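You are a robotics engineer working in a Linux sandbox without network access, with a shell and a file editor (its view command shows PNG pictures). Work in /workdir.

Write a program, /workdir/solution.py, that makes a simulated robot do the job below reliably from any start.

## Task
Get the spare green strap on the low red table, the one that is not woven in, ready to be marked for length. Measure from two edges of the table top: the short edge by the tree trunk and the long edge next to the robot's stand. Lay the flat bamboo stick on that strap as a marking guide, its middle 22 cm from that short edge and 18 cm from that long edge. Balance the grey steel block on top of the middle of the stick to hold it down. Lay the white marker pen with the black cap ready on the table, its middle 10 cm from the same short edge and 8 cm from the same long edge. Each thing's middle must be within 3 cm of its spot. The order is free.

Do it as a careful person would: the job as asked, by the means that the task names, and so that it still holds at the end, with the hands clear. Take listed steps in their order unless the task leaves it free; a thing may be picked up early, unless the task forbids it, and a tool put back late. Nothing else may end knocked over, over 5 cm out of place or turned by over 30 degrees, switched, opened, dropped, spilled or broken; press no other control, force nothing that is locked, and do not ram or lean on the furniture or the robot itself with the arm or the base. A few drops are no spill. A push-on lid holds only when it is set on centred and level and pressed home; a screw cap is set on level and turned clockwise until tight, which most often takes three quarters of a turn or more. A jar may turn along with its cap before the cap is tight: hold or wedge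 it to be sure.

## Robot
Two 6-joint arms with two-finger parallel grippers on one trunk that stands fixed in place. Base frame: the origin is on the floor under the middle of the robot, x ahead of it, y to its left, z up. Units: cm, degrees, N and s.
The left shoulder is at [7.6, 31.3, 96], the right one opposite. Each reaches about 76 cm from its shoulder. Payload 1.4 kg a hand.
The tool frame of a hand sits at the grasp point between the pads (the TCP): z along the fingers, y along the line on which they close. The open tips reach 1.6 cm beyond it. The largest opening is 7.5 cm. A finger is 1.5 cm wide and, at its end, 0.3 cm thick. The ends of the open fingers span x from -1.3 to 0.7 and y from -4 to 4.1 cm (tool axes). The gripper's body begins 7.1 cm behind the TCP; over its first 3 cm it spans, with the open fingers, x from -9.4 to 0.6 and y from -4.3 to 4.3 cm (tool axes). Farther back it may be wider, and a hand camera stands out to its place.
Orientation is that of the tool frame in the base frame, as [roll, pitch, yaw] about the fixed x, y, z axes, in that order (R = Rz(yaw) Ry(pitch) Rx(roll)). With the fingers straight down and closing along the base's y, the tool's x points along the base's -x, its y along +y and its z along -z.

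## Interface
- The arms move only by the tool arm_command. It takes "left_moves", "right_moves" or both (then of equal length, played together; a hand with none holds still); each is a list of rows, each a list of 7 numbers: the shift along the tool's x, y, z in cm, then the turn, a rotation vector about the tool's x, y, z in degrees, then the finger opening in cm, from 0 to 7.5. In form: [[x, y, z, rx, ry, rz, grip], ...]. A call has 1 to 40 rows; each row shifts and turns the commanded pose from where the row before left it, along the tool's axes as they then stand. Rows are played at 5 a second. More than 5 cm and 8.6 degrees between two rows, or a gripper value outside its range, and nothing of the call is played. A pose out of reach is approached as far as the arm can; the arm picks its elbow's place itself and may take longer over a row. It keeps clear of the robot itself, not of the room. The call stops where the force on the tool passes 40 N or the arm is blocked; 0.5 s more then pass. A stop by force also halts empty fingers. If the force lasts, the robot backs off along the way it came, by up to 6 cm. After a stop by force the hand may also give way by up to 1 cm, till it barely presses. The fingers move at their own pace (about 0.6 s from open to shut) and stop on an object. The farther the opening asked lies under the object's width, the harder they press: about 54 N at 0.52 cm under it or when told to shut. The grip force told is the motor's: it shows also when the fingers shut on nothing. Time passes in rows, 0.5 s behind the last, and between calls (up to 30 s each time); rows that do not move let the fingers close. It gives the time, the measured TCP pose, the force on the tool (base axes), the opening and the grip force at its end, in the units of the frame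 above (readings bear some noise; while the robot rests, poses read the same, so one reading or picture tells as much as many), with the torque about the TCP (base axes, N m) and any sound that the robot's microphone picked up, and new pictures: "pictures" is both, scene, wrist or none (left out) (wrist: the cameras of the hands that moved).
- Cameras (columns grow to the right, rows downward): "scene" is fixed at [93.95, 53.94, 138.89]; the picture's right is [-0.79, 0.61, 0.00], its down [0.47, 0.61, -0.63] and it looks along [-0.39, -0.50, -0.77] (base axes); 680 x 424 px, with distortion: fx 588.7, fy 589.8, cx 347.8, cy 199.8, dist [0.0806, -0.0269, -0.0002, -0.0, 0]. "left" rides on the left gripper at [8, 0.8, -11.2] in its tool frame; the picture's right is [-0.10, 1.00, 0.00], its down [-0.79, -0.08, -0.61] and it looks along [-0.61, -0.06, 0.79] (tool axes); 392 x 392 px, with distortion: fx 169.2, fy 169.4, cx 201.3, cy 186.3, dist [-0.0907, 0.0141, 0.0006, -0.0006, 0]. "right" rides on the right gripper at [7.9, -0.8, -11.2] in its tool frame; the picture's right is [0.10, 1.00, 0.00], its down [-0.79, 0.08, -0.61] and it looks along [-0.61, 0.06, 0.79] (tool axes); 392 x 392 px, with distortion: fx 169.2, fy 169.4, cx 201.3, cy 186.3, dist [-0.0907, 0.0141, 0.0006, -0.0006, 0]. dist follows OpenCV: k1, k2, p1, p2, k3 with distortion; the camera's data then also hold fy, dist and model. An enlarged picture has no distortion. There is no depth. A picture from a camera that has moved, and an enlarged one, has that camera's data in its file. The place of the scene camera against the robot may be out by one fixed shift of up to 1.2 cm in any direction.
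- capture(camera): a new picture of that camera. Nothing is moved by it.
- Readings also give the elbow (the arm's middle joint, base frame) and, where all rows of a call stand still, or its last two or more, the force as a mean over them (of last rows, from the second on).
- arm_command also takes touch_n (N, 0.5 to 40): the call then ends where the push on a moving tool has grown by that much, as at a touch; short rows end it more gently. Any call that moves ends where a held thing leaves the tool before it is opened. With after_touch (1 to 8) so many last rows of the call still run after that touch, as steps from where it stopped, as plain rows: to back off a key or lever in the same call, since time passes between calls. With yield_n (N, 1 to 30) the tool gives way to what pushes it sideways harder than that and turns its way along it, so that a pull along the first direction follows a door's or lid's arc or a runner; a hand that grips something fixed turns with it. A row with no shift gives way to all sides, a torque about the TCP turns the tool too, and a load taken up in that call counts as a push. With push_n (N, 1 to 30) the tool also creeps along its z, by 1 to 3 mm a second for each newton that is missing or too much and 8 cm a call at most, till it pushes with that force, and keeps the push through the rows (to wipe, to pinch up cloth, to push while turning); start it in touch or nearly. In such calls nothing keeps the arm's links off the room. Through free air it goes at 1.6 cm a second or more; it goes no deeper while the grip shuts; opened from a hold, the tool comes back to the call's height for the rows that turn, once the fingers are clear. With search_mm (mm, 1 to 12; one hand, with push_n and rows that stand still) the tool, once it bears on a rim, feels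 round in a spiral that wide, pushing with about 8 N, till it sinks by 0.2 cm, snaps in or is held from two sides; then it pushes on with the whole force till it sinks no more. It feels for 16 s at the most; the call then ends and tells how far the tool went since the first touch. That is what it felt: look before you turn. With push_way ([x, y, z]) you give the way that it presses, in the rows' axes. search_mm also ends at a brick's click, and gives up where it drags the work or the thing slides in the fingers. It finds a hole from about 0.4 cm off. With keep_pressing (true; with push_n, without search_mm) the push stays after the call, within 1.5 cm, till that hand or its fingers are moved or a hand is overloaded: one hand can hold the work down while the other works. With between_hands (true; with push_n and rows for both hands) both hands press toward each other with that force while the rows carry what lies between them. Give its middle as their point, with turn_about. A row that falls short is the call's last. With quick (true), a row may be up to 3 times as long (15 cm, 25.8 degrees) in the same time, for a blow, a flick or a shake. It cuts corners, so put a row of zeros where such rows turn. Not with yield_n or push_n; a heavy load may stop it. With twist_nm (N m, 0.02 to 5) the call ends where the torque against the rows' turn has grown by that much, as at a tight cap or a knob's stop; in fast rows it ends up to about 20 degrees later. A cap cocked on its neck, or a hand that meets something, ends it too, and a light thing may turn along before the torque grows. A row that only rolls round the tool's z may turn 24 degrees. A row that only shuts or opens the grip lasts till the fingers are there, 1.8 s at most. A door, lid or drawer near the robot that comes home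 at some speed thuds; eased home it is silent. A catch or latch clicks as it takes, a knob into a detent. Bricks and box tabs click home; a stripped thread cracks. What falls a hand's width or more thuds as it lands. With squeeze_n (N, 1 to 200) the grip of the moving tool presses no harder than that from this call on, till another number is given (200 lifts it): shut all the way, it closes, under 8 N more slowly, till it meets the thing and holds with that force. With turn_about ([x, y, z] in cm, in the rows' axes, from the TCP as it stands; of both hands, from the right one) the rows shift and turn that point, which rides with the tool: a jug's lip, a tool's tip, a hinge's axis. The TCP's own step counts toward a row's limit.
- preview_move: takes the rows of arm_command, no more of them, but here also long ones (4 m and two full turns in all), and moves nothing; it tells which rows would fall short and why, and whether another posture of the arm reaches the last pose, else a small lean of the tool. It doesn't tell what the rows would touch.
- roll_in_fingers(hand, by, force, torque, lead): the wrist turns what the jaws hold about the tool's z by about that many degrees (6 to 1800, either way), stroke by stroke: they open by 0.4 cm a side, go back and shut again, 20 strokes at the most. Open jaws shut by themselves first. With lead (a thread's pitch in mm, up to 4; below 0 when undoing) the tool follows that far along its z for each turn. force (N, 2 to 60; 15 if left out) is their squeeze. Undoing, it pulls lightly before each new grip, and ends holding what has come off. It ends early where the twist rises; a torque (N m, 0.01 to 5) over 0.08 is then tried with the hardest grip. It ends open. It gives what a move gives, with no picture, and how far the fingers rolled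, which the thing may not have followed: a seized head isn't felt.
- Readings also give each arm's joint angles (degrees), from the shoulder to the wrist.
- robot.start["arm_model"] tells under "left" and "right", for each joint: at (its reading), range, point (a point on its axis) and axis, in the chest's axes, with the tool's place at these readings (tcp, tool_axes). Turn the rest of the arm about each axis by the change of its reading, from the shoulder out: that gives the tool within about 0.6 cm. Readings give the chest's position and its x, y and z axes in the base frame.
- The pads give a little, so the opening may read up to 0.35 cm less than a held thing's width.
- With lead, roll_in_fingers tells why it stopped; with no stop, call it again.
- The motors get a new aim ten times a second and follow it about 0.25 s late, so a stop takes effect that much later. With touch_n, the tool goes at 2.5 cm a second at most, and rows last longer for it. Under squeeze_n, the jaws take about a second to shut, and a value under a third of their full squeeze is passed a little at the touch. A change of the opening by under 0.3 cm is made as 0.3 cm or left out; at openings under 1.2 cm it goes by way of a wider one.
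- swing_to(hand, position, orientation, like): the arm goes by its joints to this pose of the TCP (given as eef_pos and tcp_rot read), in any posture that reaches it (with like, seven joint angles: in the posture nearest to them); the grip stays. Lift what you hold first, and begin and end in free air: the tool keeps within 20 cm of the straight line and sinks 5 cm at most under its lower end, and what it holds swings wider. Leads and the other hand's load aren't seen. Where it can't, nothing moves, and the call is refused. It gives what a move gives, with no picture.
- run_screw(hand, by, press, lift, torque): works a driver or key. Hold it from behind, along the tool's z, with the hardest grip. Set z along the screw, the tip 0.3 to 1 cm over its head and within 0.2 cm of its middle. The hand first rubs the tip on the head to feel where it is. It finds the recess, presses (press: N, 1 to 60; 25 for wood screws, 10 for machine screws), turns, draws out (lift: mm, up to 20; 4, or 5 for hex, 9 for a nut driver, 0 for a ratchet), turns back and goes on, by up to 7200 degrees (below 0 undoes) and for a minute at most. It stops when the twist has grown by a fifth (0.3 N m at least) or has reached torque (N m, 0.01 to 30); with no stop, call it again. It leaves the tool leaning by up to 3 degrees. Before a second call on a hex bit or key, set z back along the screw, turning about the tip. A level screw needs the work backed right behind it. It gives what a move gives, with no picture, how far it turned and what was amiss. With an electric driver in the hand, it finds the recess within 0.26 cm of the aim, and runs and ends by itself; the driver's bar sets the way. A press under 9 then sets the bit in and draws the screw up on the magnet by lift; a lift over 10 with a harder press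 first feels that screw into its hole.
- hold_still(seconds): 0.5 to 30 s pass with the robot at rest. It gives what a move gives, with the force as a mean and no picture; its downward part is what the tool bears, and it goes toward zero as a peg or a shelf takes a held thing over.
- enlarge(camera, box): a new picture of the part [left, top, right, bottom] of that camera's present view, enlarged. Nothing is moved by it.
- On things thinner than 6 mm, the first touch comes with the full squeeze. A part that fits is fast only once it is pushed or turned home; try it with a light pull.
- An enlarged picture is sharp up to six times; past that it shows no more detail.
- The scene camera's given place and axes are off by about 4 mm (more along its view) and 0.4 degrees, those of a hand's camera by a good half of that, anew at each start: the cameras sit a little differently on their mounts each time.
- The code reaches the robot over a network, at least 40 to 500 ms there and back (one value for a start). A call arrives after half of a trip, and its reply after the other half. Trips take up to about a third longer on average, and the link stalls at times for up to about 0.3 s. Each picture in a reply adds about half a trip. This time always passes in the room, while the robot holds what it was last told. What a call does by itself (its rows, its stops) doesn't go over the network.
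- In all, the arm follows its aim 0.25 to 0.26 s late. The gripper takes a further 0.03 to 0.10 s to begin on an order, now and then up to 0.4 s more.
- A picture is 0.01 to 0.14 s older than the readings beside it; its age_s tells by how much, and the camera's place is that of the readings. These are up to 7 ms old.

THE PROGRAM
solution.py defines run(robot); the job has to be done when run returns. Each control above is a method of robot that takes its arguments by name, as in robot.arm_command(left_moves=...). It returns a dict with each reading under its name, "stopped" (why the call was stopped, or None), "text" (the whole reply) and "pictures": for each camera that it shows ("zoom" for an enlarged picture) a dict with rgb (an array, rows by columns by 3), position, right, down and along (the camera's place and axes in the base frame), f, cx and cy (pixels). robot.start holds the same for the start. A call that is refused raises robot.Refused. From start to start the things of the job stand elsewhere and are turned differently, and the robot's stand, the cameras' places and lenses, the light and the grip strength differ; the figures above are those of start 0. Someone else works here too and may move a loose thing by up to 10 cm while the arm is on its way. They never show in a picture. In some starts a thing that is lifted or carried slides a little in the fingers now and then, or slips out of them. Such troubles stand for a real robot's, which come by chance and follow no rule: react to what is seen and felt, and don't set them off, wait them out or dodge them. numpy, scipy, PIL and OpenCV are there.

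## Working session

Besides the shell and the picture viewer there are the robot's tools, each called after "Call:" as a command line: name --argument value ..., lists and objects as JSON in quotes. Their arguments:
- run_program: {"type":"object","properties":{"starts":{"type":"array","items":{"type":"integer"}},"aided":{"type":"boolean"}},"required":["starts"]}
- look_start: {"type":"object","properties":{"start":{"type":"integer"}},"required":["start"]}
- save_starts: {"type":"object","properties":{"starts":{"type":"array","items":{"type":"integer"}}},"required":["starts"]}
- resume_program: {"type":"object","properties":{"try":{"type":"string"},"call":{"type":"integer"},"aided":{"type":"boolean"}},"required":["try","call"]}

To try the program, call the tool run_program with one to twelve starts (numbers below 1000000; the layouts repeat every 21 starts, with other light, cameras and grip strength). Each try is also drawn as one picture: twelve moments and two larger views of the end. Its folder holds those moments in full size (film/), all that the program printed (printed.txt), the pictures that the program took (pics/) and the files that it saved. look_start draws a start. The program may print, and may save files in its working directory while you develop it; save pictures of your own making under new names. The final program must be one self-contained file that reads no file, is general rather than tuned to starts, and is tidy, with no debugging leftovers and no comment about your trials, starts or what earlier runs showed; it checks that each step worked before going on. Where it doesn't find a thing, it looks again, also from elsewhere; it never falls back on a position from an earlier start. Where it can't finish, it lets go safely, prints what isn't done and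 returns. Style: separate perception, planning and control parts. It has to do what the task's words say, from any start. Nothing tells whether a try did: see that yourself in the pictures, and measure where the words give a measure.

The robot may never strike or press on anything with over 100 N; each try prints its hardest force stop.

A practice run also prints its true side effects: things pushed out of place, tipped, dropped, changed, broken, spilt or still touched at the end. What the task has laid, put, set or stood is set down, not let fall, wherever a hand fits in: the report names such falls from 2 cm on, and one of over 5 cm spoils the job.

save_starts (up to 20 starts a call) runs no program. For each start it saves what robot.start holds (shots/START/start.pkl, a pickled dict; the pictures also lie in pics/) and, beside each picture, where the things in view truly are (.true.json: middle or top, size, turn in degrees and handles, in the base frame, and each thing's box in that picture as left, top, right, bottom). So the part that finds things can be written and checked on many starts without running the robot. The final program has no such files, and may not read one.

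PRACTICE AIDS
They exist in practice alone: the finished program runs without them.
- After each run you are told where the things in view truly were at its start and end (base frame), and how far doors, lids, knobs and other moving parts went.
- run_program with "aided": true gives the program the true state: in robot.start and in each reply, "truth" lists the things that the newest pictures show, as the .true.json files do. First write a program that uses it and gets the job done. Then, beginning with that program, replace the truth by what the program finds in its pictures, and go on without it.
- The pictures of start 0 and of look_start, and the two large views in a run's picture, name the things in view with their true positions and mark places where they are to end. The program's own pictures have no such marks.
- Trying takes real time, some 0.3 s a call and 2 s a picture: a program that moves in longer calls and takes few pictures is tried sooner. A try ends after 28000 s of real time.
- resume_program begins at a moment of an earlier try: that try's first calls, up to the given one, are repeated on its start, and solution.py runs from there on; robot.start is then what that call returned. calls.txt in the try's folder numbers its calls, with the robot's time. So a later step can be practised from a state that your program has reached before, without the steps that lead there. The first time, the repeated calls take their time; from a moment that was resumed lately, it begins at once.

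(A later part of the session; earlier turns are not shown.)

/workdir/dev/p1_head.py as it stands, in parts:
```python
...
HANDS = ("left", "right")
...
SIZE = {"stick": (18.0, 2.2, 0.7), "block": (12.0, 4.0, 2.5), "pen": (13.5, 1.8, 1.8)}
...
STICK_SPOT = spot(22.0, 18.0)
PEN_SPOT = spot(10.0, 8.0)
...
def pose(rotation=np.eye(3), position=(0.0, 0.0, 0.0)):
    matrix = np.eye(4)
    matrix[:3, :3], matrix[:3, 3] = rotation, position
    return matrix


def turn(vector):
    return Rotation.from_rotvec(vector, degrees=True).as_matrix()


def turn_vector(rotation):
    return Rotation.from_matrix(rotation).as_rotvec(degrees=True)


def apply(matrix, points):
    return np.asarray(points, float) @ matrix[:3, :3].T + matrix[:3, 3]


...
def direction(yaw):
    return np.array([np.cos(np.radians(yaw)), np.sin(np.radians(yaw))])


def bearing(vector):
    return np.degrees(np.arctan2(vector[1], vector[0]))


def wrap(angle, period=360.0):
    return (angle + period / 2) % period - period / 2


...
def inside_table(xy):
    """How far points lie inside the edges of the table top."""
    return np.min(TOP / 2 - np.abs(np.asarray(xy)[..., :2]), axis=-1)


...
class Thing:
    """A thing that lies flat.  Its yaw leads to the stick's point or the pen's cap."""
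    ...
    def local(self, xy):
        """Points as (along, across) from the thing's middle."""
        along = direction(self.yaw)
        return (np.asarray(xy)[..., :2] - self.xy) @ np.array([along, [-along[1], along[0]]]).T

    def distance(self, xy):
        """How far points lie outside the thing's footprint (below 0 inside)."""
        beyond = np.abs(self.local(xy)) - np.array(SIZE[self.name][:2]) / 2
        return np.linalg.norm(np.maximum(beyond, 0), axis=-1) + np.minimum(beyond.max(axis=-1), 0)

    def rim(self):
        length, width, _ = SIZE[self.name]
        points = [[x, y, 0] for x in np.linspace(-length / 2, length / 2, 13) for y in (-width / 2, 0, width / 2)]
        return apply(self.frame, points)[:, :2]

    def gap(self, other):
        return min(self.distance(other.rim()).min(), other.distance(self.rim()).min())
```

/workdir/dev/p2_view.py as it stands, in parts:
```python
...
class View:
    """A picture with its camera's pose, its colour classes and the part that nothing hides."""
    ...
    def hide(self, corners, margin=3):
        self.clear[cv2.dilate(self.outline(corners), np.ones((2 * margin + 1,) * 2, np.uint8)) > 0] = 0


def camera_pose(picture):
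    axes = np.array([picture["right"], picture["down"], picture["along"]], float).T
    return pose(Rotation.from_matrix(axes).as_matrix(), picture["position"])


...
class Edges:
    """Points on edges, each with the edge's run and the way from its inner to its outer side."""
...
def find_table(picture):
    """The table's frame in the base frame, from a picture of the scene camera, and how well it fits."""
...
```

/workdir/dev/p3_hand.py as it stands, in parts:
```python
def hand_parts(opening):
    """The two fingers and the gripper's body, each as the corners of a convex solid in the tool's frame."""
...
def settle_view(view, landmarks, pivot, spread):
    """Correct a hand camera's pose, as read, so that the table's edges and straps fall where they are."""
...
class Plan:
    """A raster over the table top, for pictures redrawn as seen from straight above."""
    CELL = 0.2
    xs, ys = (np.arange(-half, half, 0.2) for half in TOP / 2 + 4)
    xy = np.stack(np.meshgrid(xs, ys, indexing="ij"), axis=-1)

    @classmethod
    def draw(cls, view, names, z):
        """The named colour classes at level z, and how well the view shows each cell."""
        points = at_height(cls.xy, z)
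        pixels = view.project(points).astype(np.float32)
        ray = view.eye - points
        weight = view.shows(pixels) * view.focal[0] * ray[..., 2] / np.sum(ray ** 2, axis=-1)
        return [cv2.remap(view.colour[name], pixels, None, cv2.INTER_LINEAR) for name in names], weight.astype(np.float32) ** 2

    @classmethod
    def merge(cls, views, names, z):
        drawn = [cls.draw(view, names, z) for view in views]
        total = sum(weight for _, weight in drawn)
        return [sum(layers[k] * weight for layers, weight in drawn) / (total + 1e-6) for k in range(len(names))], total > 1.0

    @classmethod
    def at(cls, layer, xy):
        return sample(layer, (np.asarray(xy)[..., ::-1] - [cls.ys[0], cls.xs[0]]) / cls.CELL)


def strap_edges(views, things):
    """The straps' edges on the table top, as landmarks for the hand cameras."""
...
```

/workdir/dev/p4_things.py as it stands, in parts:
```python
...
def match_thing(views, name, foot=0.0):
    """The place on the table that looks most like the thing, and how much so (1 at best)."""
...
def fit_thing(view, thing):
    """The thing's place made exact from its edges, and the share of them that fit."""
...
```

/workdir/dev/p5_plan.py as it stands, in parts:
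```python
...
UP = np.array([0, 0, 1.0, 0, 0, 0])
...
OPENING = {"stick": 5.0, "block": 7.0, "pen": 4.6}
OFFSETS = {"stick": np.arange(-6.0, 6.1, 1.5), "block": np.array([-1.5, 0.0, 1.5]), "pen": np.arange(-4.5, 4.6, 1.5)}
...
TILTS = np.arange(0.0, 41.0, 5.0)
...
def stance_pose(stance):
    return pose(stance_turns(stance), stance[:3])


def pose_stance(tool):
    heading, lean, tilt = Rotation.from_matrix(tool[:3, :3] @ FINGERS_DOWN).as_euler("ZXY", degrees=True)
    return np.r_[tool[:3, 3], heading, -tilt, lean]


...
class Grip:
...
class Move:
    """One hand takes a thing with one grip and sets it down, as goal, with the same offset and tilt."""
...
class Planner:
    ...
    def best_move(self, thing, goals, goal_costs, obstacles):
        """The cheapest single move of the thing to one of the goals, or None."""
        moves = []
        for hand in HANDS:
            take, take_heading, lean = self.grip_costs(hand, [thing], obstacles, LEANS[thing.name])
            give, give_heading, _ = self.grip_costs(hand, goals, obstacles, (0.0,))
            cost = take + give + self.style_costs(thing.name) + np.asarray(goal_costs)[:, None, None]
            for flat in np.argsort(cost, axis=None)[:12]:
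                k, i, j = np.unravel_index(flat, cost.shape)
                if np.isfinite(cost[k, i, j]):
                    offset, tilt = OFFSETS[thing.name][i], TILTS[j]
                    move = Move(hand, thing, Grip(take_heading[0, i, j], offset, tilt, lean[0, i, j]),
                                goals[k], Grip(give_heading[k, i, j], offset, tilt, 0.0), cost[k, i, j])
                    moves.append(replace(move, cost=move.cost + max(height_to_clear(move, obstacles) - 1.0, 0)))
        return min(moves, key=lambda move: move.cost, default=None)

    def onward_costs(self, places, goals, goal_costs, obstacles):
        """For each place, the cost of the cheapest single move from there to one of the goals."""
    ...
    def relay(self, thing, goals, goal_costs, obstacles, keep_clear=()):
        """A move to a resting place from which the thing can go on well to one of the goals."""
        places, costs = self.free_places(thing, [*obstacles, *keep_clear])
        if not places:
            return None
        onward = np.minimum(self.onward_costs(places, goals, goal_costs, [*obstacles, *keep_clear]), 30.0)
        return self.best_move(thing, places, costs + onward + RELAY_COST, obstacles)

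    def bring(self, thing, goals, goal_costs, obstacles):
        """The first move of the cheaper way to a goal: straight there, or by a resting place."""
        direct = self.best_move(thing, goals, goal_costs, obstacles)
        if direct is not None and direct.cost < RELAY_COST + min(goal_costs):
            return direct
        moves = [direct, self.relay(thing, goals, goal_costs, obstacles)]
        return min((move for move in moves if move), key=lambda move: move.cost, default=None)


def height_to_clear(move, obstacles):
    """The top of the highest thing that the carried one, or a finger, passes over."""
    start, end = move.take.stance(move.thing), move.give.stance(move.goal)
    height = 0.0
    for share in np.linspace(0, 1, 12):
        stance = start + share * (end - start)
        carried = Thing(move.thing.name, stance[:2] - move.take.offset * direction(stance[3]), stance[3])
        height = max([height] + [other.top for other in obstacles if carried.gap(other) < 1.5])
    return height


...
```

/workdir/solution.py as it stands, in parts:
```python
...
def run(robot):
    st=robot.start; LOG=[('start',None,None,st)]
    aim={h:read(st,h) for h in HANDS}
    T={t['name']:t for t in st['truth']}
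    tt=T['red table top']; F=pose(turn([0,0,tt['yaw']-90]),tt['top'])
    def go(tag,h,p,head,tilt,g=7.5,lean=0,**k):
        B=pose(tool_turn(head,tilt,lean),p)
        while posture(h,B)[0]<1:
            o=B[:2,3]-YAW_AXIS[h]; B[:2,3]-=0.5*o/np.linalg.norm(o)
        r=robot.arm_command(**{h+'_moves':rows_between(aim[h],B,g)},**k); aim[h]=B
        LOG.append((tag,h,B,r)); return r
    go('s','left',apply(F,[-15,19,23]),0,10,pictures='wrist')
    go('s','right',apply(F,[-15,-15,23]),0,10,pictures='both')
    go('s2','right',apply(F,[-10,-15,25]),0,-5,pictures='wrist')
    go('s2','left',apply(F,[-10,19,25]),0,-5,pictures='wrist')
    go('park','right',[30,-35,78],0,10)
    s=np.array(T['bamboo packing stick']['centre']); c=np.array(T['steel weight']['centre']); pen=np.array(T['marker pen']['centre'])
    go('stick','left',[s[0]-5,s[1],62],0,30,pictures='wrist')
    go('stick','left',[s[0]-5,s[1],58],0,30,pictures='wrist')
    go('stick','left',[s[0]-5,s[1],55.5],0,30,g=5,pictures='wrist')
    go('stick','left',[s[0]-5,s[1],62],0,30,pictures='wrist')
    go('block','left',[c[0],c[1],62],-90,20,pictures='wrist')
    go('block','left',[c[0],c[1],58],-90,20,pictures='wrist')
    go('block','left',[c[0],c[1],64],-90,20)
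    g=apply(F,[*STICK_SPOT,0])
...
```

View /workdir/dev/w.png

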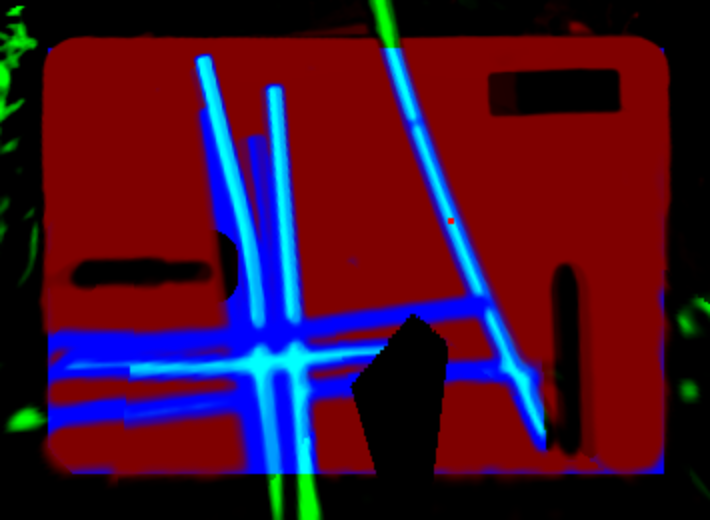

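```bash
cd /workdir/dev; python3 - <<'E'
s=open('p5_plan.py').read()
i=s.index('def height_to_clear')
s=s[:i]+'''def carry_route(move, obstacles):
    """Stances that take a thing to its goal round, or else over, what lies between; the height to clear."""
    start, end = move.take.stance(move.thing), move.give.stance(move.goal)
    aside = np.r_[direction(bearing(end - start) + 90), 0, 0, 0, 0]
    routes = []
    for swerve in (0.0, -3.0, 3.0, -6.0, 6.0, -9.0, 9.0):
        for early, late in ((0.35, 0.65), (1.0, 1.0), (0.0, 0.0)):
            route = np.array([start + np.r_[[way] * 3, [turned] * 3] * (end - start) + swerve * aside * (0 < way < 1)
                              for way, turned in ((0, 0), (0.35, early), (0.65, late), (1, 1))])
            height, edge = 0.0, 4.0
            for stance in np.vstack([np.linspace(a, b, 5) for a, b in zip(route, route[1:])]):
                carried = Thing(move.thing.name, stance[:2] - move.take.offset * direction(stance[3]), stance[3])
                height = max([height] + [other.top for other in obstacles if other.distance(carried.rim()).min() < 1.5])
                edge = min(edge, inside_table(carried.xy))
            routes.append((max(height, 1.0) - 0.7 * edge + 0.03 * abs(swerve) + 0.05 * (early == late), route, height))
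    return sorted(routes, key=lambda entry: entry[0])


def on_the_way(thing, goal):
    """The places that a thing sweeps over on the straight way to its goal."""
    return [Thing(thing.name, thing.xy + share * (goal.xy - thing.xy), thing.yaw + share * wrap(goal.yaw - thing.yaw, 180))
            for share in (0.25, 0.5, 0.75, 1.0)]


def stick_done(stick, slack=1.5):
    return np.linalg.norm(stick.xy - STICK_SPOT) < slack


def block_done(block, stick):
    along, across = np.abs(stick.local(block.xy))
    return block.foot > 0.4 and along < 1.6 and across < 0.7


def pen_done(pen, slack=1.5):
    return np.linalg.norm(pen.xy - PEN_SPOT) < slack


def next_move(planner, things, guide):
    """The next move that the job needs, or None where none is possible.  guide is where the stick is to lie."""
    stick, block, pen = things["stick"], things["block"], things["pen"]
    pen_goals = [Thing("pen", PEN_SPOT, yaw) for yaw in np.arange(0.0, 180.0, 10.0)]
    pen_costs = np.array([0.6 * max(4.0 - inside_table(goal.rim()).min(), 0) for goal in pen_goals])
    laid = stick if stick_done(stick) else guide
    block_goals = [Thing("block", laid.xy, laid.yaw, laid.top)]
    if not stick_done(stick):
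        if block.gap(laid) < 2.5 or block.gap(stick) < 0.5:
            return planner.relay(block, block_goals, [0.0], [stick, pen], keep_clear=on_the_way(stick, laid))
        if pen.gap(laid) < 2.5 or pen.gap(stick) < 0.3:
            return planner.relay(pen, pen_goals, pen_costs, [stick, block], keep_clear=[laid])
        return planner.bring(stick, [laid], [0.0], [block, pen])
    if not block_done(block, stick):
        if pen.gap(block_goals[0]) < 2.0:
            return planner.relay(pen, pen_goals, pen_costs, [stick, block], keep_clear=block_goals)
        return planner.bring(block, block_goals, [0.0], [pen], keep_clear=[stick])
    return planner.bring(pen, pen_goals, pen_costs, [stick, block])

'''
s=s.replace('''            for flat in np.argsort(cost, axis=None)[:12]:
                k, i, j = np.unravel_index(flat, cost.shape)
                if np.isfinite(cost[k, i, j]):
                    offset, tilt = OFFSETS[thing.name][i], TILTS[j]
                    move = Move(hand, thing, Grip(take_heading[0, i, j], offset, tilt, lean[0, i, j]),
                                goals[k], Grip(give_heading[k, i, j], offset, tilt, 0.0), cost[k, i, j])
                    moves.append(replace(move, cost=move.cost + max(height_to_clear(move, obstacles) - 1.0, 0)))
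''','''            k, i, j = np.unravel_index(np.argmin(cost), cost.shape)
            if np.isfinite(cost[k, i, j]):
                offset, tilt = OFFSETS[thing.name][i], TILTS[j]
                moves.append(Move(hand, thing, Grip(take_heading[0, i, j], offset, tilt, lean[0, i, j]),
                                  goals[k], Grip(give_heading[k, i, j], offset, tilt, 0.0), cost[k, i, j]))
''')
s=s.replace("def bring(self, thing, goals, goal_costs, obstacles):","def bring(self, thing, goals, goal_costs, obstacles, keep_clear=()):").replace("moves = [direct, self.relay(thing, goals, goal_costs, obstacles)]","moves = [direct, self.relay(thing, goals, goal_costs, obstacles, keep_clear)]")
s=s.replace("self.onward_costs(places, goals, goal_costs, [*obstacles, *keep_clear])","self.onward_costs(places, goals, goal_costs, obstacles)")
open('p5_plan.py','w').write(s)
E
cat > p6_arm.py <<'E'

# ------------------------------------------------------------------ control

class Interrupted(Exception):
    """A step did not go as planned; the table has to be looked at anew."""


def trace(*words):
    pass


def read_pose(reply, hand):
    return pose(Rotation.from_euler("xyz", reply[hand + "_tcp_rot"], degrees=True).as_matrix(), reply[hand + "_eef_pos"])


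class Arm:
    """One arm, steered in true stances over the table.

    aim is what the motors are told; the reading trails it; error is the truth less the reading,
    as last seen by the hand's camera."""

    def __init__(self, robot, hand, table):
        self.robot, self.hand, self.table = robot, hand, table
        self.reply = robot.start
        self.mount = np.linalg.inv(read_pose(robot.start, hand)) @ camera_pose(robot.start["pictures"][hand])
        self.aim = self.reading
        self.error = np.zeros(6)
        self.opening = 7.5
        self.seen = False

    @property
    def reading(self):
        return pose_stance(np.linalg.inv(self.table) @ read_pose(self.reply, self.hand))

    @property
    def stance(self):
        return self.reading + self.error

    @property
    def width(self):
        return self.reply[self.hand + "_grip_width"]

    def send(self, aims, opening=None, speed=3.0, rest=0, **options):
        """Lead the aim through these stances, starting and ending gently; speed is in cm a row."""
        opening = self.opening if opening is None else opening
        knots = np.array([self.aim, *aims])
        legs = np.diff(knots, axis=0)
        length = np.r_[0, np.cumsum(np.maximum(np.linalg.norm(legs[:, :3], axis=1) / speed,
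                                               np.abs(legs[:, 3:]).sum(axis=1) / min(2.4 * speed, 7.5)) + 1e-6)]
        count = int(np.ceil(length[-1])) + (2 if length[-1] > 1 else 0)
        pace = np.cumsum(np.minimum(np.minimum(np.arange(1, count + 1), np.arange(count, 0, -1)), 2))
        stances = np.array([np.interp(np.r_[0, pace] * length[-1] / pace[-1], length, part) for part in knots.T]).T
        rows = []
        for before, after in zip(stances, stances[1:]):
            step = np.linalg.inv(stance_pose(before)) @ stance_pose(after)
            rows.append([*step[:3, 3].tolist(), *turn_vector(step[:3, :3]).tolist(), float(opening)])
        rows += [[0.0] * 6 + [float(opening)]] * rest
        self.aim, self.opening = knots[-1], opening
        for first in range(0, len(rows), 40):
            self.reply = self.robot.arm_command(**{self.hand + "_moves": rows[first:first + 40]}, **options)
            short = any("out of reach" in key for key in self.reply)
            trace("send", self.hand, self.aim, "lag", self.reading - self.aim, "w", self.width, "F", self.reply[self.hand + "_ft_force"], self.reply["stopped"], short)
            if self.reply["stopped"] or short:
                self.aim = self.reading
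                return False
        return True

    def go(self, *stances, opening=None, speed=3.0, sag=0.0):
        """Travel through true stances, as near as the soft joints come unaided."""
        return self.send([stance - self.error + sag * UP for stance in stances], opening, speed)

    def shift(self, change, opening=None, speed=1.5, **options):
        return self.send([self.aim + change], opening, speed, **options)

    def settle(self, stance, across=0.25, other=0.45, tries=4):
        """Lead the aim past the joints' friction and sag till the tool is at the stance."""
        for _ in range(tries):
            miss = stance - self.stance
            ahead = direction(stance[3])
            if (abs(miss[:2] @ [-ahead[1], ahead[0]]) < across and max(abs(miss[:2] @ ahead), abs(miss[2])) < other
                    and np.abs(miss[3:]).max() < 1.5):
                return True
            if not self.shift(miss):
                return False
        return True

    def grip(self, opening, rest=4, **options):
        self.send([self.aim], opening, rest=rest, **options)
        return self.width

    def look(self, landmarks, hidden=()):
        """A view from the hand's camera with its pose corrected, which also renews the error; None if it can't be."""
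        picture = self.robot.capture(camera=self.hand)["pictures"][self.hand]
        view = View(picture)
        read = pose_stance(np.linalg.inv(self.table) @ view.pose @ np.linalg.inv(self.mount))
        tool = stance_pose(read + self.error)
        view.pose = tool @ self.mount
        for part in [*hand_parts(self.width), *hidden]:
            view.hide(apply(tool, part))
        spread = np.array([0.8, 0.8, 0.6, 2.0, 2.0, 2.0] if self.seen else [1.3, 1.3, 1.3, 3.5, 3.5, 3.5])
        quality = settle_view(view, landmarks, tool[:3, 3], spread)
        error = pose_stance(view.pose @ np.linalg.inv(self.mount)) - read
        trace("look", self.hand, "q %.2f" % quality, "error", error, "at", read + error)
        if quality < 0.45:
            return None
        self.error, self.seen = error, True
        self.view = view
        return view

E
cat > exp2.py <<'E'
import pickle, builtins
np.set_printoptions(precision=2,suppress=True,linewidth=200)
_f=open('out.txt','w')
def trace(*a): builtins.print(*a,file=_f,flush=True)
NAMES={'stick':'bamboo packing stick','block':'steel weight','pen':'marker pen'}
def run(robot):
    table,q=find_table(robot.start['pictures']['scene'])
    T={t['name']:t for t in robot.start['truth']}; tt=T['red table top']; F=pose(turn([0,0,tt['yaw']-90]),tt['top'])
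    def truth(tag):
        r=robot.capture(camera='scene'); o=[]
        for t in r['truth']:
            for k,n in NAMES.items():
                if t['name']==n: o.append(f"{k} {apply(np.linalg.inv(F),t['centre'])} {t['yaw']+2} tilt {t['tilt']}")
            if 'spare' in t['name']: o.append(f"spare {t['corners']}")
        trace('TRUTH',tag,*o)
    arms={h:Arm(robot,h,table) for h in HANDS}; L,R=arms['left'],arms['right']
    none=Edges(*[np.zeros((0,3))]*3)
    L.go(np.array([-15,19,23,0,10,0.])); R.go(np.array([-15,-15,23,0,10,0.]))
    views=[a.look(none) for a in (L,R)]
    things={n:match_thing(views,n)[0] for n in SIZE}; marks=strap_edges(views,things.values()); trace(things); truth('start')
    def park(a): a.go(a.stance+5*UP,np.r_[apply(np.linalg.inv(table),[30,35 if a.hand=='left' else -35,78]),0,10,0],opening=7.5)
    def pick(a,name,g):
        t=things[name]; s=g.stance(t)
        a.go(s+9*UP,s+4.5*UP,opening=7.5)
        v=a.look(marks); t,q=fit_thing(v,match_thing([v],name)[0]); trace('seen',t,q); s=g.stance(t)
        a.go(s+2.5*UP,opening=OPENING[name]); a.settle(s+2.5*UP)
        v=a.look(marks); t,q=fit_thing(v,t); trace('seen',t,q); s=g.stance(t)
        a.shift(s-a.stance-(0.4*UP if name=='stick' else 0)); trace('miss',s-a.stance)
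        trace('width',a.grip(0.0),a.reply['text'][-300:].replace('\n','; ') if 0 else ''); a.look(marks)
        a.shift(3*UP); a.settle(s+3*UP); a.look(marks); truth('lifted')
        return s
    def put(a,g,goal,s0):
        s=g.stance(goal); a.shift(s-s0,speed=2); a.settle(s+3*UP); a.look(marks); a.settle(s+3*UP,across=0.1)
        a.shift(-2*UP); a.look(marks); a.settle(s+1*UP,across=0.1); truth('over')
        a.shift(-UP*(2.2 if goal.name=='block' else 1.0),speed=0.7); trace('miss',s-a.stance); truth('down')
        a.grip(OPENING[goal.name]); a.shift(5*UP); a.look(marks); truth('put'); things[goal.name]=goal
    park(R)
    s=pick(L,'stick',Grip(0,-6,35,0)); put(L,Grip(21,-6,35,0),Thing('stick',STICK_SPOT,21.,0.1),s); park(L)
    s=pick(R,'block',Grip(90,0,30,0)); put(R,Grip(21,0,30,0),Thing('block',STICK_SPOT,21.,0.8),s)
    R.go(R.stance+5*UP); truth('end'); R.look(marks)
    robot.enlarge(camera='scene',box=[250,100,500,300])
    s=pick(R,'pen',Grip(-88,0,25,0)); R.shift(2*UP); put(R,Grip(60,0,25,0),Thing('pen',PEN_SPOT,60.,0.),s+2*UP); park(R)
E
cat p1_head.py p2_view.py p3_hand.py p4_things.py p5_plan.py p6_arm.py exp2.py > ../solution.py
```

```text
(no output)
```

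Call:
run_program --starts '[2]' --aided true

```text
start 2: the program ran to its end; ended at 155 s after 99 calls; force stops 1, the hardest at 40 N; side effects: none; picture: runs/007_start2/film.png
truly, at the start (base frame, cm): bamboo packing stick middle [53.2, 9.2, 52.3], turned -180.0 degrees; red table top top [55.0, -15.0, 52.0], turned 88.0 degrees; steel weight middle [39.6, 11.3, 53.2], turned 90.0 degrees; marker pen middle [42.4, -32.9, 53.0], turned 90.0 degrees; spare strap on the red table middle [49.5, -5.3, 52.1], its own corners [[36.2, -10.7, 52.0], [60.9, -2.4, 52.0], [73.4, 4.6, 52.3], [24.5, -11.7, 52.4]], 100% lying open; second long strap on the red table middle [58.7, -25.8, 52.1], its own corners [[34.4, -30.6, 52.2], [83.4, -24.1, 52.3], [78.7, -22.9, 52.1], [50.7, -25.5, 52.1]], 100% lying open; low table middle [55.0, -15.0, 26.0], turned 88.0 degrees; fourth long strap on the red table middle [61.1, -21.5, 52.1], its own corners [[37.5, -23.4, 52.1], [84.8, -21.3, 51.9], [84.8, -19.8, 51.9], [37.5, -21.9, 52.1]], 100% lying open; far cross strap on the red table middle [61.8, -28.8, 52.2], its own corners [[63.4, -41.5, 52.0], [62.4, -18.7, 52.2], [59.2, -2.0, 52.2], [60.7, -55.5, 52.7]], 100% lying open; first long strap on the red table middle [62.6, -26.9, 52.1], its own corners [[39.7, -30.3, 52.0], [85.7, -25.3, 51.5], [85.6, -23.8, 51.5], [39.6, -28.8, 52.0]], 100% lying open; third long strap on the red table middle [64.2, -23.3, 52.6], its own corners [[42.4, -25.6, 52.7], [86.2, -23.8, 52.8], [76.5, -22.0, 52.8], [49.3, -23.3, 52.6]], 100% lying open; middle cross strap on the red table middle [64.8, -25.7, 52.1], its own corners [[65.9, -45.3, 52.1], [64.9, -6.0, 52.3], [63.4, -6.1, 52.3], [64.4, -45.3, 52.1]],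 100% lying open; near cross strap on the red table middle [68.0, -22.9, 52.3], its own corners [[70.5, -41.6, 52.1], [67.1, -3.3, 52.2], [64.2, 3.2, 54.1], [69.1, -49.4, 52.9]], 100% lying open
truly, at the end (base frame, cm): bamboo packing stick middle [51.7, -4.2, 52.4], turned -165.0 degrees; red table top top [55.0, -15.0, 52.0], turned 88.0 degrees; steel weight middle [53.9, -3.9, 54.0], turned 17.0 degrees; marker pen middle [41.8, 6.7, 52.9], turned -122.0 degrees; second long strap on the red table middle [58.8, -25.8, 52.1], its own corners [[34.5, -30.3, 52.1], [83.5, -24.3, 52.2], [78.9, -23.1, 52.1], [50.8, -25.4, 52.1]], 100% lying open; far cross strap on the red table middle [61.8, -28.7, 52.2], its own corners [[62.8, -41.5, 52.0], [62.8, -18.7, 52.2], [60.4, -1.9, 52.2], [59.4, -55.4, 52.7]], 100% lying open; first long strap on the red table middle [62.7, -27.0, 52.1], its own corners [[39.8, -30.1, 52.0], [85.8, -25.5, 51.5], [85.7, -24.0, 51.5], [39.6, -28.6, 52.0]], 100% lying open; fourth long strap on the red table middle [61.3, -21.5, 52.1], its own corners [[37.7, -23.2, 52.1], [85.0, -21.6, 51.9], [85.0, -20.1, 51.9], [37.6, -21.7, 52.1]], 100% lying open; low table middle [55.0, -15.0, 26.0], turned 88.0 degrees; third long strap on the red table middle [64.4, -23.4, 52.6], its own corners [[42.5, -25.3, 52.7], [86.3, -24.1, 52.8], [76.7, -22.2, 52.8], [49.5, -23.1, 52.7]], 100% lying open; middle cross strap on the red table middle [64.9, -25.7, 52.1], its own corners [[65.7, -45.4, 52.1], [65.3, -6.1, 52.3], [63.8, -6.1, 52.3], [64.2, -45.3, 52.1]], 100% lying open; spare strap on the red table middle [50.2, -4.2, 52.1], its own corners [[36.6, -8.8, 52.0], [61.8, -2.1, 52.0], [74.8, 4.1, 52.3], [24.8, -9.0, 52.4]], 100% lying open
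```

```bash
cd /workdir/dev; wc -l *.py; cat p1_head.py p2_view.py
```

```text
   19 col.py
   46 exp1.py
   42 exp2.py
   22 kin.py
   26 kin0.py
   38 lib.py
   10 mont.py
   11 mont2.py
   11 ortho.py
  125 p1_head.py
  232 p2_view.py
   72 p3_hand.py
   73 p4_things.py
  234 p5_plan.py
  109 p6_arm.py
  715 sol.py
   12 summ.py
   21 t_det.py
   25 t_plan.py
   16 t_reg.py
   36 t_shape.py
    9 t_table.py
   18 t_vis.py
 1922 total
"""Lay the bamboo stick on the spare strap, balance the steel block on it, lay the pen ready.

Lengths are in cm, angles in degrees.  Nearly everything is worked out in the table's frame:
its origin is the middle of the top, x leads across it away from the robot's stand, y along it
toward the tree trunk (the left end, seen from the stand), z up.
"""
from dataclasses import dataclass, replace

import cv2
import numpy as np
from scipy import ndimage
from scipy.spatial.transform import Rotation

HANDS = ("left", "right")
TOP = np.array([44.0, 63.0])        # the table top, across and along
CORNER_RADIUS = 3.3
SKIRT_DEPTH = 4.5
SIZE = {"stick": (18.0, 2.2, 0.7), "block": (12.0, 4.0, 2.5), "pen": (13.5, 1.8, 1.8)}


def spot(from_short_edge, from_long_edge):
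    return np.array([from_long_edge - TOP[0] / 2, TOP[1] / 2 - from_short_edge])


STICK_SPOT = spot(22.0, 18.0)
PEN_SPOT = spot(10.0, 8.0)


# ------------------------------------------------------------------ geometry

def pose(rotation=np.eye(3), position=(0.0, 0.0, 0.0)):
    matrix = np.eye(4)
    matrix[:3, :3], matrix[:3, 3] = rotation, position
    return matrix


def turn(vector):
    return Rotation.from_rotvec(vector, degrees=True).as_matrix()


def turn_vector(rotation):
    return Rotation.from_matrix(rotation).as_rotvec(degrees=True)


def apply(matrix, points):
    return np.asarray(points, float) @ matrix[:3, :3].T + matrix[:3, 3]


def nudged(matrix, change, pivot=None):
    """The pose shifted by change[:3] and turned by change[3:] about the pivot (its own origin)."""
    pivot = matrix[:3, 3] if pivot is None else pivot
    rotation = turn(change[3:])
    return pose(rotation, pivot - rotation @ pivot + change[:3]) @ matrix


def difference(target, origin):
    """The change that nudges origin into target."""
    return np.r_[target[:3, 3] - origin[:3, 3], turn_vector(target[:3, :3] @ origin[:3, :3].T)]


def direction(yaw):
    return np.array([np.cos(np.radians(yaw)), np.sin(np.radians(yaw))])


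def bearing(vector):
    return np.degrees(np.arctan2(vector[1], vector[0]))


def wrap(angle, period=360.0):
    return (angle + period / 2) % period - period / 2


def at_height(xy, z):
    xy = np.asarray(xy, float)
    return np.concatenate([xy, np.broadcast_to(z, xy.shape[:-1])[..., None]], axis=-1)


def box_corners(xs, ys, zs):
    return np.array([[x, y, z] for x in xs for y in ys for z in zs], float)


def inside_table(xy):
    """How far points lie inside the edges of the table top."""
    return np.min(TOP / 2 - np.abs(np.asarray(xy)[..., :2]), axis=-1)


@dataclass(frozen=True)
class Thing:
    """A thing that lies flat.  Its yaw leads to the stick's point or the pen's cap."""
    name: str
    xy: np.ndarray
    yaw: float
    foot: float = 0.0

    @property
    def frame(self):
        return pose(turn([0, 0, self.yaw]), [*self.xy, self.foot])

    @property
    def top(self):
        return self.foot + SIZE[self.name][2]

    def corners(self, margin=0.0):
        length, width, height = SIZE[self.name]
        sides = np.array([-1.0, 1.0])
        return apply(self.frame, box_corners(sides * (length / 2 + margin), sides * (width / 2 + margin), (0, height)))

    def local(self, xy):
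        """Points as (along, across) from the thing's middle."""
        along = direction(self.yaw)
        return (np.asarray(xy)[..., :2] - self.xy) @ np.array([along, [-along[1], along[0]]]).T

    def distance(self, xy):
        """How far points lie outside the thing's footprint (below 0 inside)."""
        beyond = np.abs(self.local(xy)) - np.array(SIZE[self.name][:2]) / 2
        return np.linalg.norm(np.maximum(beyond, 0), axis=-1) + np.minimum(beyond.max(axis=-1), 0)

    def rim(self):
        length, width, _ = SIZE[self.name]
        points = [[x, y, 0] for x in np.linspace(-length / 2, length / 2, 13) for y in (-width / 2, 0, width / 2)]
        return apply(self.frame, points)[:, :2]

    def gap(self, other):
        return min(self.distance(other.rim()).min(), other.distance(self.rim()).min())


# ------------------------------------------------------------------ perception

def ramp(value, low, high):
    return np.clip((value - low) / (high - low), 0, 1)


def colour_classes(rgb):
    """For each pixel, how much it looks like the red top, a green strap, bamboo, white or black."""
    image = cv2.GaussianBlur(rgb.astype(np.float32), (0, 0), 0.6)
    r, g, b = cv2.split(image)
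    level = r + g + 20
    redness = (r - g - 1.5 * np.maximum(g - b, 0)) / level
    nearby = cv2.blur(cv2.dilate(cv2.blur(redness, (3, 3)), np.ones((11, 11), np.uint8)), (11, 11))
    red = ramp(redness / np.maximum(nearby, 0.25), 0.2, 0.7)
    green = ramp((g - r) / level, 0.05, 0.16)
    yellow = ramp((np.minimum(r, g) - b) / level, 0.07, 0.15) * ramp(r - g, -8, 4) * (1 - red)
    grey = np.clip(1 - red - green - yellow, 0, 1)
    table_level = np.median(r[redness > 0.25]) if np.any(redness > 0.25) else 150.0
    light = g / table_level
    return {"red": red, "green": green, "yellow": yellow, "grey": grey,
            "white": grey * ramp(light, 0.45, 0.8), "black": ramp(r / table_level, 0.7, 0.45) * (1 - green) * ramp(redness, 0.4, 0.2)}


def sample(image, pixels):
    return ndimage.map_coordinates(image, [pixels[..., 1], pixels[..., 0]], order=1, mode="nearest")


class View:
    """A picture with its camera's pose, its colour classes and the part that nothing hides."""

    def __init__(self, picture):
        self.rgb = picture["rgb"]
        self.focal = np.array([picture["f"], picture.get("fy", picture["f"])])
        self.centre = np.array([picture["cx"], picture["cy"]])
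        self.lens = np.array(picture.get("dist", np.zeros(5)), float)
        self.pose = camera_pose(picture)
        self.colour = colour_classes(self.rgb)
        self.clear = np.zeros(self.rgb.shape[:2], np.uint8)
        self.clear[2:-2, 2:-2] = 1

    @property
    def eye(self):
        return self.pose[:3, 3]

    def project(self, points, camera=None):
        camera = self.pose if camera is None else camera
        local = (points - camera[:3, 3]) @ camera[:3, :3]
        flat = local[..., :2] / np.maximum(local[..., 2:], 1e-3)
        flat = flat / np.maximum(np.linalg.norm(flat, axis=-1, keepdims=True) / 2.5, 1)
        x, y = flat[..., 0], flat[..., 1]
        k1, k2, p1, p2, k3 = self.lens
        r2 = x * x + y * y
        gain = 1 + r2 * (k1 + r2 * (k2 + r2 * k3))
        bent = np.stack([x * gain + 2 * p1 * x * y + p2 * (r2 + 2 * x * x),
                         y * gain + 2 * p2 * x * y + p1 * (r2 + 2 * y * y)], axis=-1)
        return bent * self.focal + self.centre

    def cast(self, pixels, z):
        """Where the rays through these pixels meet the level z."""
        bent = ((np.asarray(pixels, float) - self.centre) / self.focal).reshape(-1, 1, 2)
        flat = cv2.undistortPoints(bent, np.eye(3), self.lens).reshape(-1, 2)
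        rays = at_height(flat, 1.0) @ self.pose[:3, :3].T
        return self.eye + rays * ((z - self.eye[2]) / np.minimum(rays[:, 2:], -1e-3))

    def shows(self, pixels):
        rows = np.clip(np.rint(pixels[..., 1]).astype(int), 0, self.clear.shape[0] - 1)
        columns = np.clip(np.rint(pixels[..., 0]).astype(int), 0, self.clear.shape[1] - 1)
        return self.clear[rows, columns] > 0

    def outline(self, corners):
        """The mask of a convex body."""
        mask = np.zeros_like(self.clear)
        pairs = corners[:, None, None] + (corners[None, :, None] - corners[:, None, None]) * np.linspace(0, 1, 5)[:, None]
        points = pairs.reshape(-1, 3)
        points = points[(points - self.eye) @ self.pose[:3, 2] > 0.5]
        if len(points) > 2:
            cv2.fillConvexPoly(mask, cv2.convexHull(np.rint(self.project(points)).astype(np.int32)), 1)
        return mask

    def hide(self, corners, margin=3):
        self.clear[cv2.dilate(self.outline(corners), np.ones((2 * margin + 1,) * 2, np.uint8)) > 0] = 0


def camera_pose(picture):
    axes = np.array([picture["right"], picture["down"], picture["along"]], float).T
    return pose(Rotation.from_matrix(axes).as_matrix(), picture["position"])


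@dataclass
class Edges:
    """Points on edges, each with the edge's run and the way from its inner to its outer side."""
    points: np.ndarray
    run: np.ndarray
    outward: np.ndarray

    def __add__(self, other):
        return Edges(*(np.vstack(pair) for pair in zip(vars(self).values(), vars(other).values())))

    def __getitem__(self, which):
        return Edges(*(part[which] for part in vars(self).values()))

    def moved(self, matrix):
        return Edges(apply(matrix, self.points), self.run @ matrix[:3, :3].T, self.outward @ matrix[:3, :3].T)

    @staticmethod
    def level(points, outward):
        outward = at_height(outward, 0.0)
        return Edges(np.asarray(points, float), np.cross([0, 0, 1.0], outward), outward)


def find_edges(view, field, edges, camera, reach, swell):
    """Look across each expected edge, by up to reach cm, for where the field falls outward.

    Gives the pixels found, the edges' normals in the picture, the pixels per cm and the trust in each."""
    pixels = view.project(edges.points, camera)
    run = view.project(edges.points + 0.1 * edges.run, camera) - pixels
    normal = run[:, ::-1] * [1, -1] / (np.linalg.norm(run, axis=1, keepdims=True) + 1e-9)
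    scale = 10 * np.sum((view.project(edges.points + 0.1 * edges.outward, camera) - pixels) * normal, axis=1)
    normal, scale = normal * np.sign(scale)[:, None], np.abs(scale)
    pixels = pixels + swell * normal
    span = np.clip(reach * scale, 2, 30)
    share = np.linspace(-1, 1, 25)
    line = pixels[:, None] + (span[:, None] * share)[..., None] * normal[:, None]
    step = normal[:, None] * np.clip(0.12 * scale, 1.2, 3)[:, None, None]
    fall = (sample(field, line - step) - sample(field, line + step)) * view.shows(line - step) * view.shows(line + step)
    best = np.argmax(fall * (1 - 0.4 * share ** 2), axis=1)
    strength = fall[np.arange(len(best)), best]
    apart = np.abs(share - share[best][:, None]) * span[:, None]
    weight = np.maximum(fall - 0.6 * strength[:, None], 0) * (apart < 2.5 * np.linalg.norm(step, axis=-1)) + 1e-9
    offset = span * (weight @ share) / weight.sum(axis=1)
    trust = ramp(strength, 0.2, 0.5) * view.shows(pixels) * (scale > 0.7)
    return pixels + offset[:, None] * normal, normal, scale, trust


def fit_edges(view, field, model, start, spread, reaches, slack=0.1):
    """Fit model(x) -> (edges, camera pose) to a picture, x being drawn to 0 within spread.

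    Blur makes all edges seem to lie a little in or out; that swell is fitted along with x.
    Gives x and the share of the edges in view that were found where the model has them."""
    x, spread = np.r_[start, 0.0], np.r_[spread, 1.0]
    for reach in reaches:
        edges, camera = model(x[:-1])
        found, normal, scale, trust = find_edges(view, field, edges, camera, reach, x[-1])
        noise = np.hypot(0.5, max(slack, 0.3 * reach) * scale)

        def misfit(values):
            moved, moved_camera = model(values[:-1])
            return (np.sum((view.project(moved.points, moved_camera) - found) * normal, axis=1) + values[-1]) / noise

        error = misfit(x)
        slope = np.stack([(misfit(x + 0.01 * unit) - error) / 0.01 for unit in np.eye(len(x))], axis=1)
        change = np.zeros(len(x))
        for softness in (12, 6, 3, 2, 2):
            weight = 0.25 * trust / (1 + (error + slope @ change) ** 2 / softness) ** 2
            change = -np.linalg.solve(slope.T * weight @ slope + np.diag(spread ** -2.0),
                                      slope.T @ (weight * error) + x / spread ** 2)
        x = x + change
    in_view = view.shows(view.project(edges.points, camera)) & (scale > 0.7)
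    matched = trust * (np.abs(error + slope @ change) < 2)
    return x[:-1], matched.sum() / max(in_view.sum(), 12)


def search(score, spread, rounds=6, count=300):
    """The x near 0 with the best score, by a cloud of trials that shrinks round the best ones."""
    random = np.random.default_rng(0)
    best = np.zeros((1, len(spread)))
    for stage in range(rounds):
        parents = best[random.integers(len(best), size=count * (3 if stage == 0 else 1))]
        trials = np.vstack([best, parents + random.normal(size=parents.shape) * spread * 0.62 ** stage])
        best = trials[np.argsort([-score(x) for x in trials])[:max(24 - 4 * stage, 4)]]
    return best[0]


def table_edges(eye):
    """The table's outline as seen from a point: the top's far edges, the skirt's foot on the near sides."""
    half = TOP / 2 - CORNER_RADIUS
    core, outward = [], []
    for quarter in range(4):
        out, ahead = direction(90 * quarter), direction(90 * quarter + 90)
        reach = np.abs(ahead) @ half
        for along in np.linspace(-reach, reach, int(reach * 1.5)):
            core.append(out * half + ahead * along)
            outward.append(out)
        for angle in (18, 36, 54, 72):
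            core.append((out + ahead) * half)
            outward.append(direction(90 * quarter + angle))
    core, outward = np.array(core), np.array(outward)
    facing = np.sum((eye[:2] - core) * outward, axis=1) > CORNER_RADIUS
    return Edges.level(at_height(core + outward * CORNER_RADIUS, np.where(facing, -SKIRT_DEPTH, -0.2)), outward)


def edge_contrast(view, red, edges, camera, step):
    inner = view.project(edges.points - step * edges.outward, camera)
    outer = view.project(edges.points + step * edges.outward, camera)
    seen = view.shows(inner) & view.shows(outer)
    return np.sum((sample(red, inner) - sample(red, outer)) * seen) / (seen.sum() + 0.15 * len(seen))


def find_table(picture):
    """The table's frame in the base frame, from a picture of the scene camera, and how well it fits."""
    view = View(picture)
    red = view.colour["red"]
    solid = cv2.morphologyEx((red > 0.5).astype(np.uint8), cv2.MORPH_CLOSE, np.ones((19, 19), np.uint8))
    solid = cv2.morphologyEx(solid, cv2.MORPH_OPEN, cv2.getStructuringElement(cv2.MORPH_ELLIPSE, (41, 41)))
    count, labels, stats, _ = cv2.connectedComponentsWithStats(solid)
    if count < 2:
        return None, 0.0
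    pixels = np.argwhere(labels == 1 + np.argmax(stats[1:, cv2.CC_STAT_AREA]))[::15, ::-1]
    shadow = cv2.convexHull(view.cast(pixels, 0.0)[:, :2].astype(np.float32))
    corners = cv2.boxPoints(cv2.minAreaRect(shadow))
    middle = at_height(corners.mean(axis=0), 0.0)
    middle = view.eye + (middle - view.eye) * np.sqrt(np.prod(TOP + 1) / cv2.contourArea(shadow))
    ray = (middle - view.eye) / np.linalg.norm(middle - view.eye)
    side = bearing(middle) + wrap(bearing(corners[1] - corners[0]) - bearing(middle), 90)
    soft = cv2.GaussianBlur(red, (0, 0), 2)

    def frame(x):
        return pose(turn([0, 0, side + x[3]]), middle + np.r_[x[:2], 0] + x[2] * ray)

    def model(x):
        return edges, np.linalg.inv(frame(x)) @ view.pose

    def score(x):
        return sum(edge_contrast(view, soft, *model(x), step) for step in (1.0, 3.0))

    edges = table_edges(apply(np.linalg.inv(frame(np.zeros(4))), view.eye))
    x = search(score, np.array([3.0, 3.0, 6.0, 6.0]))
    edges = table_edges(model(x)[1][:3, 3])
    x, quality = fit_edges(view, red, model, x, np.full(4, 30.0), (1.5, 1.0, 0.7, 0.5), slack=0.2)
    return frame(x), quality
```

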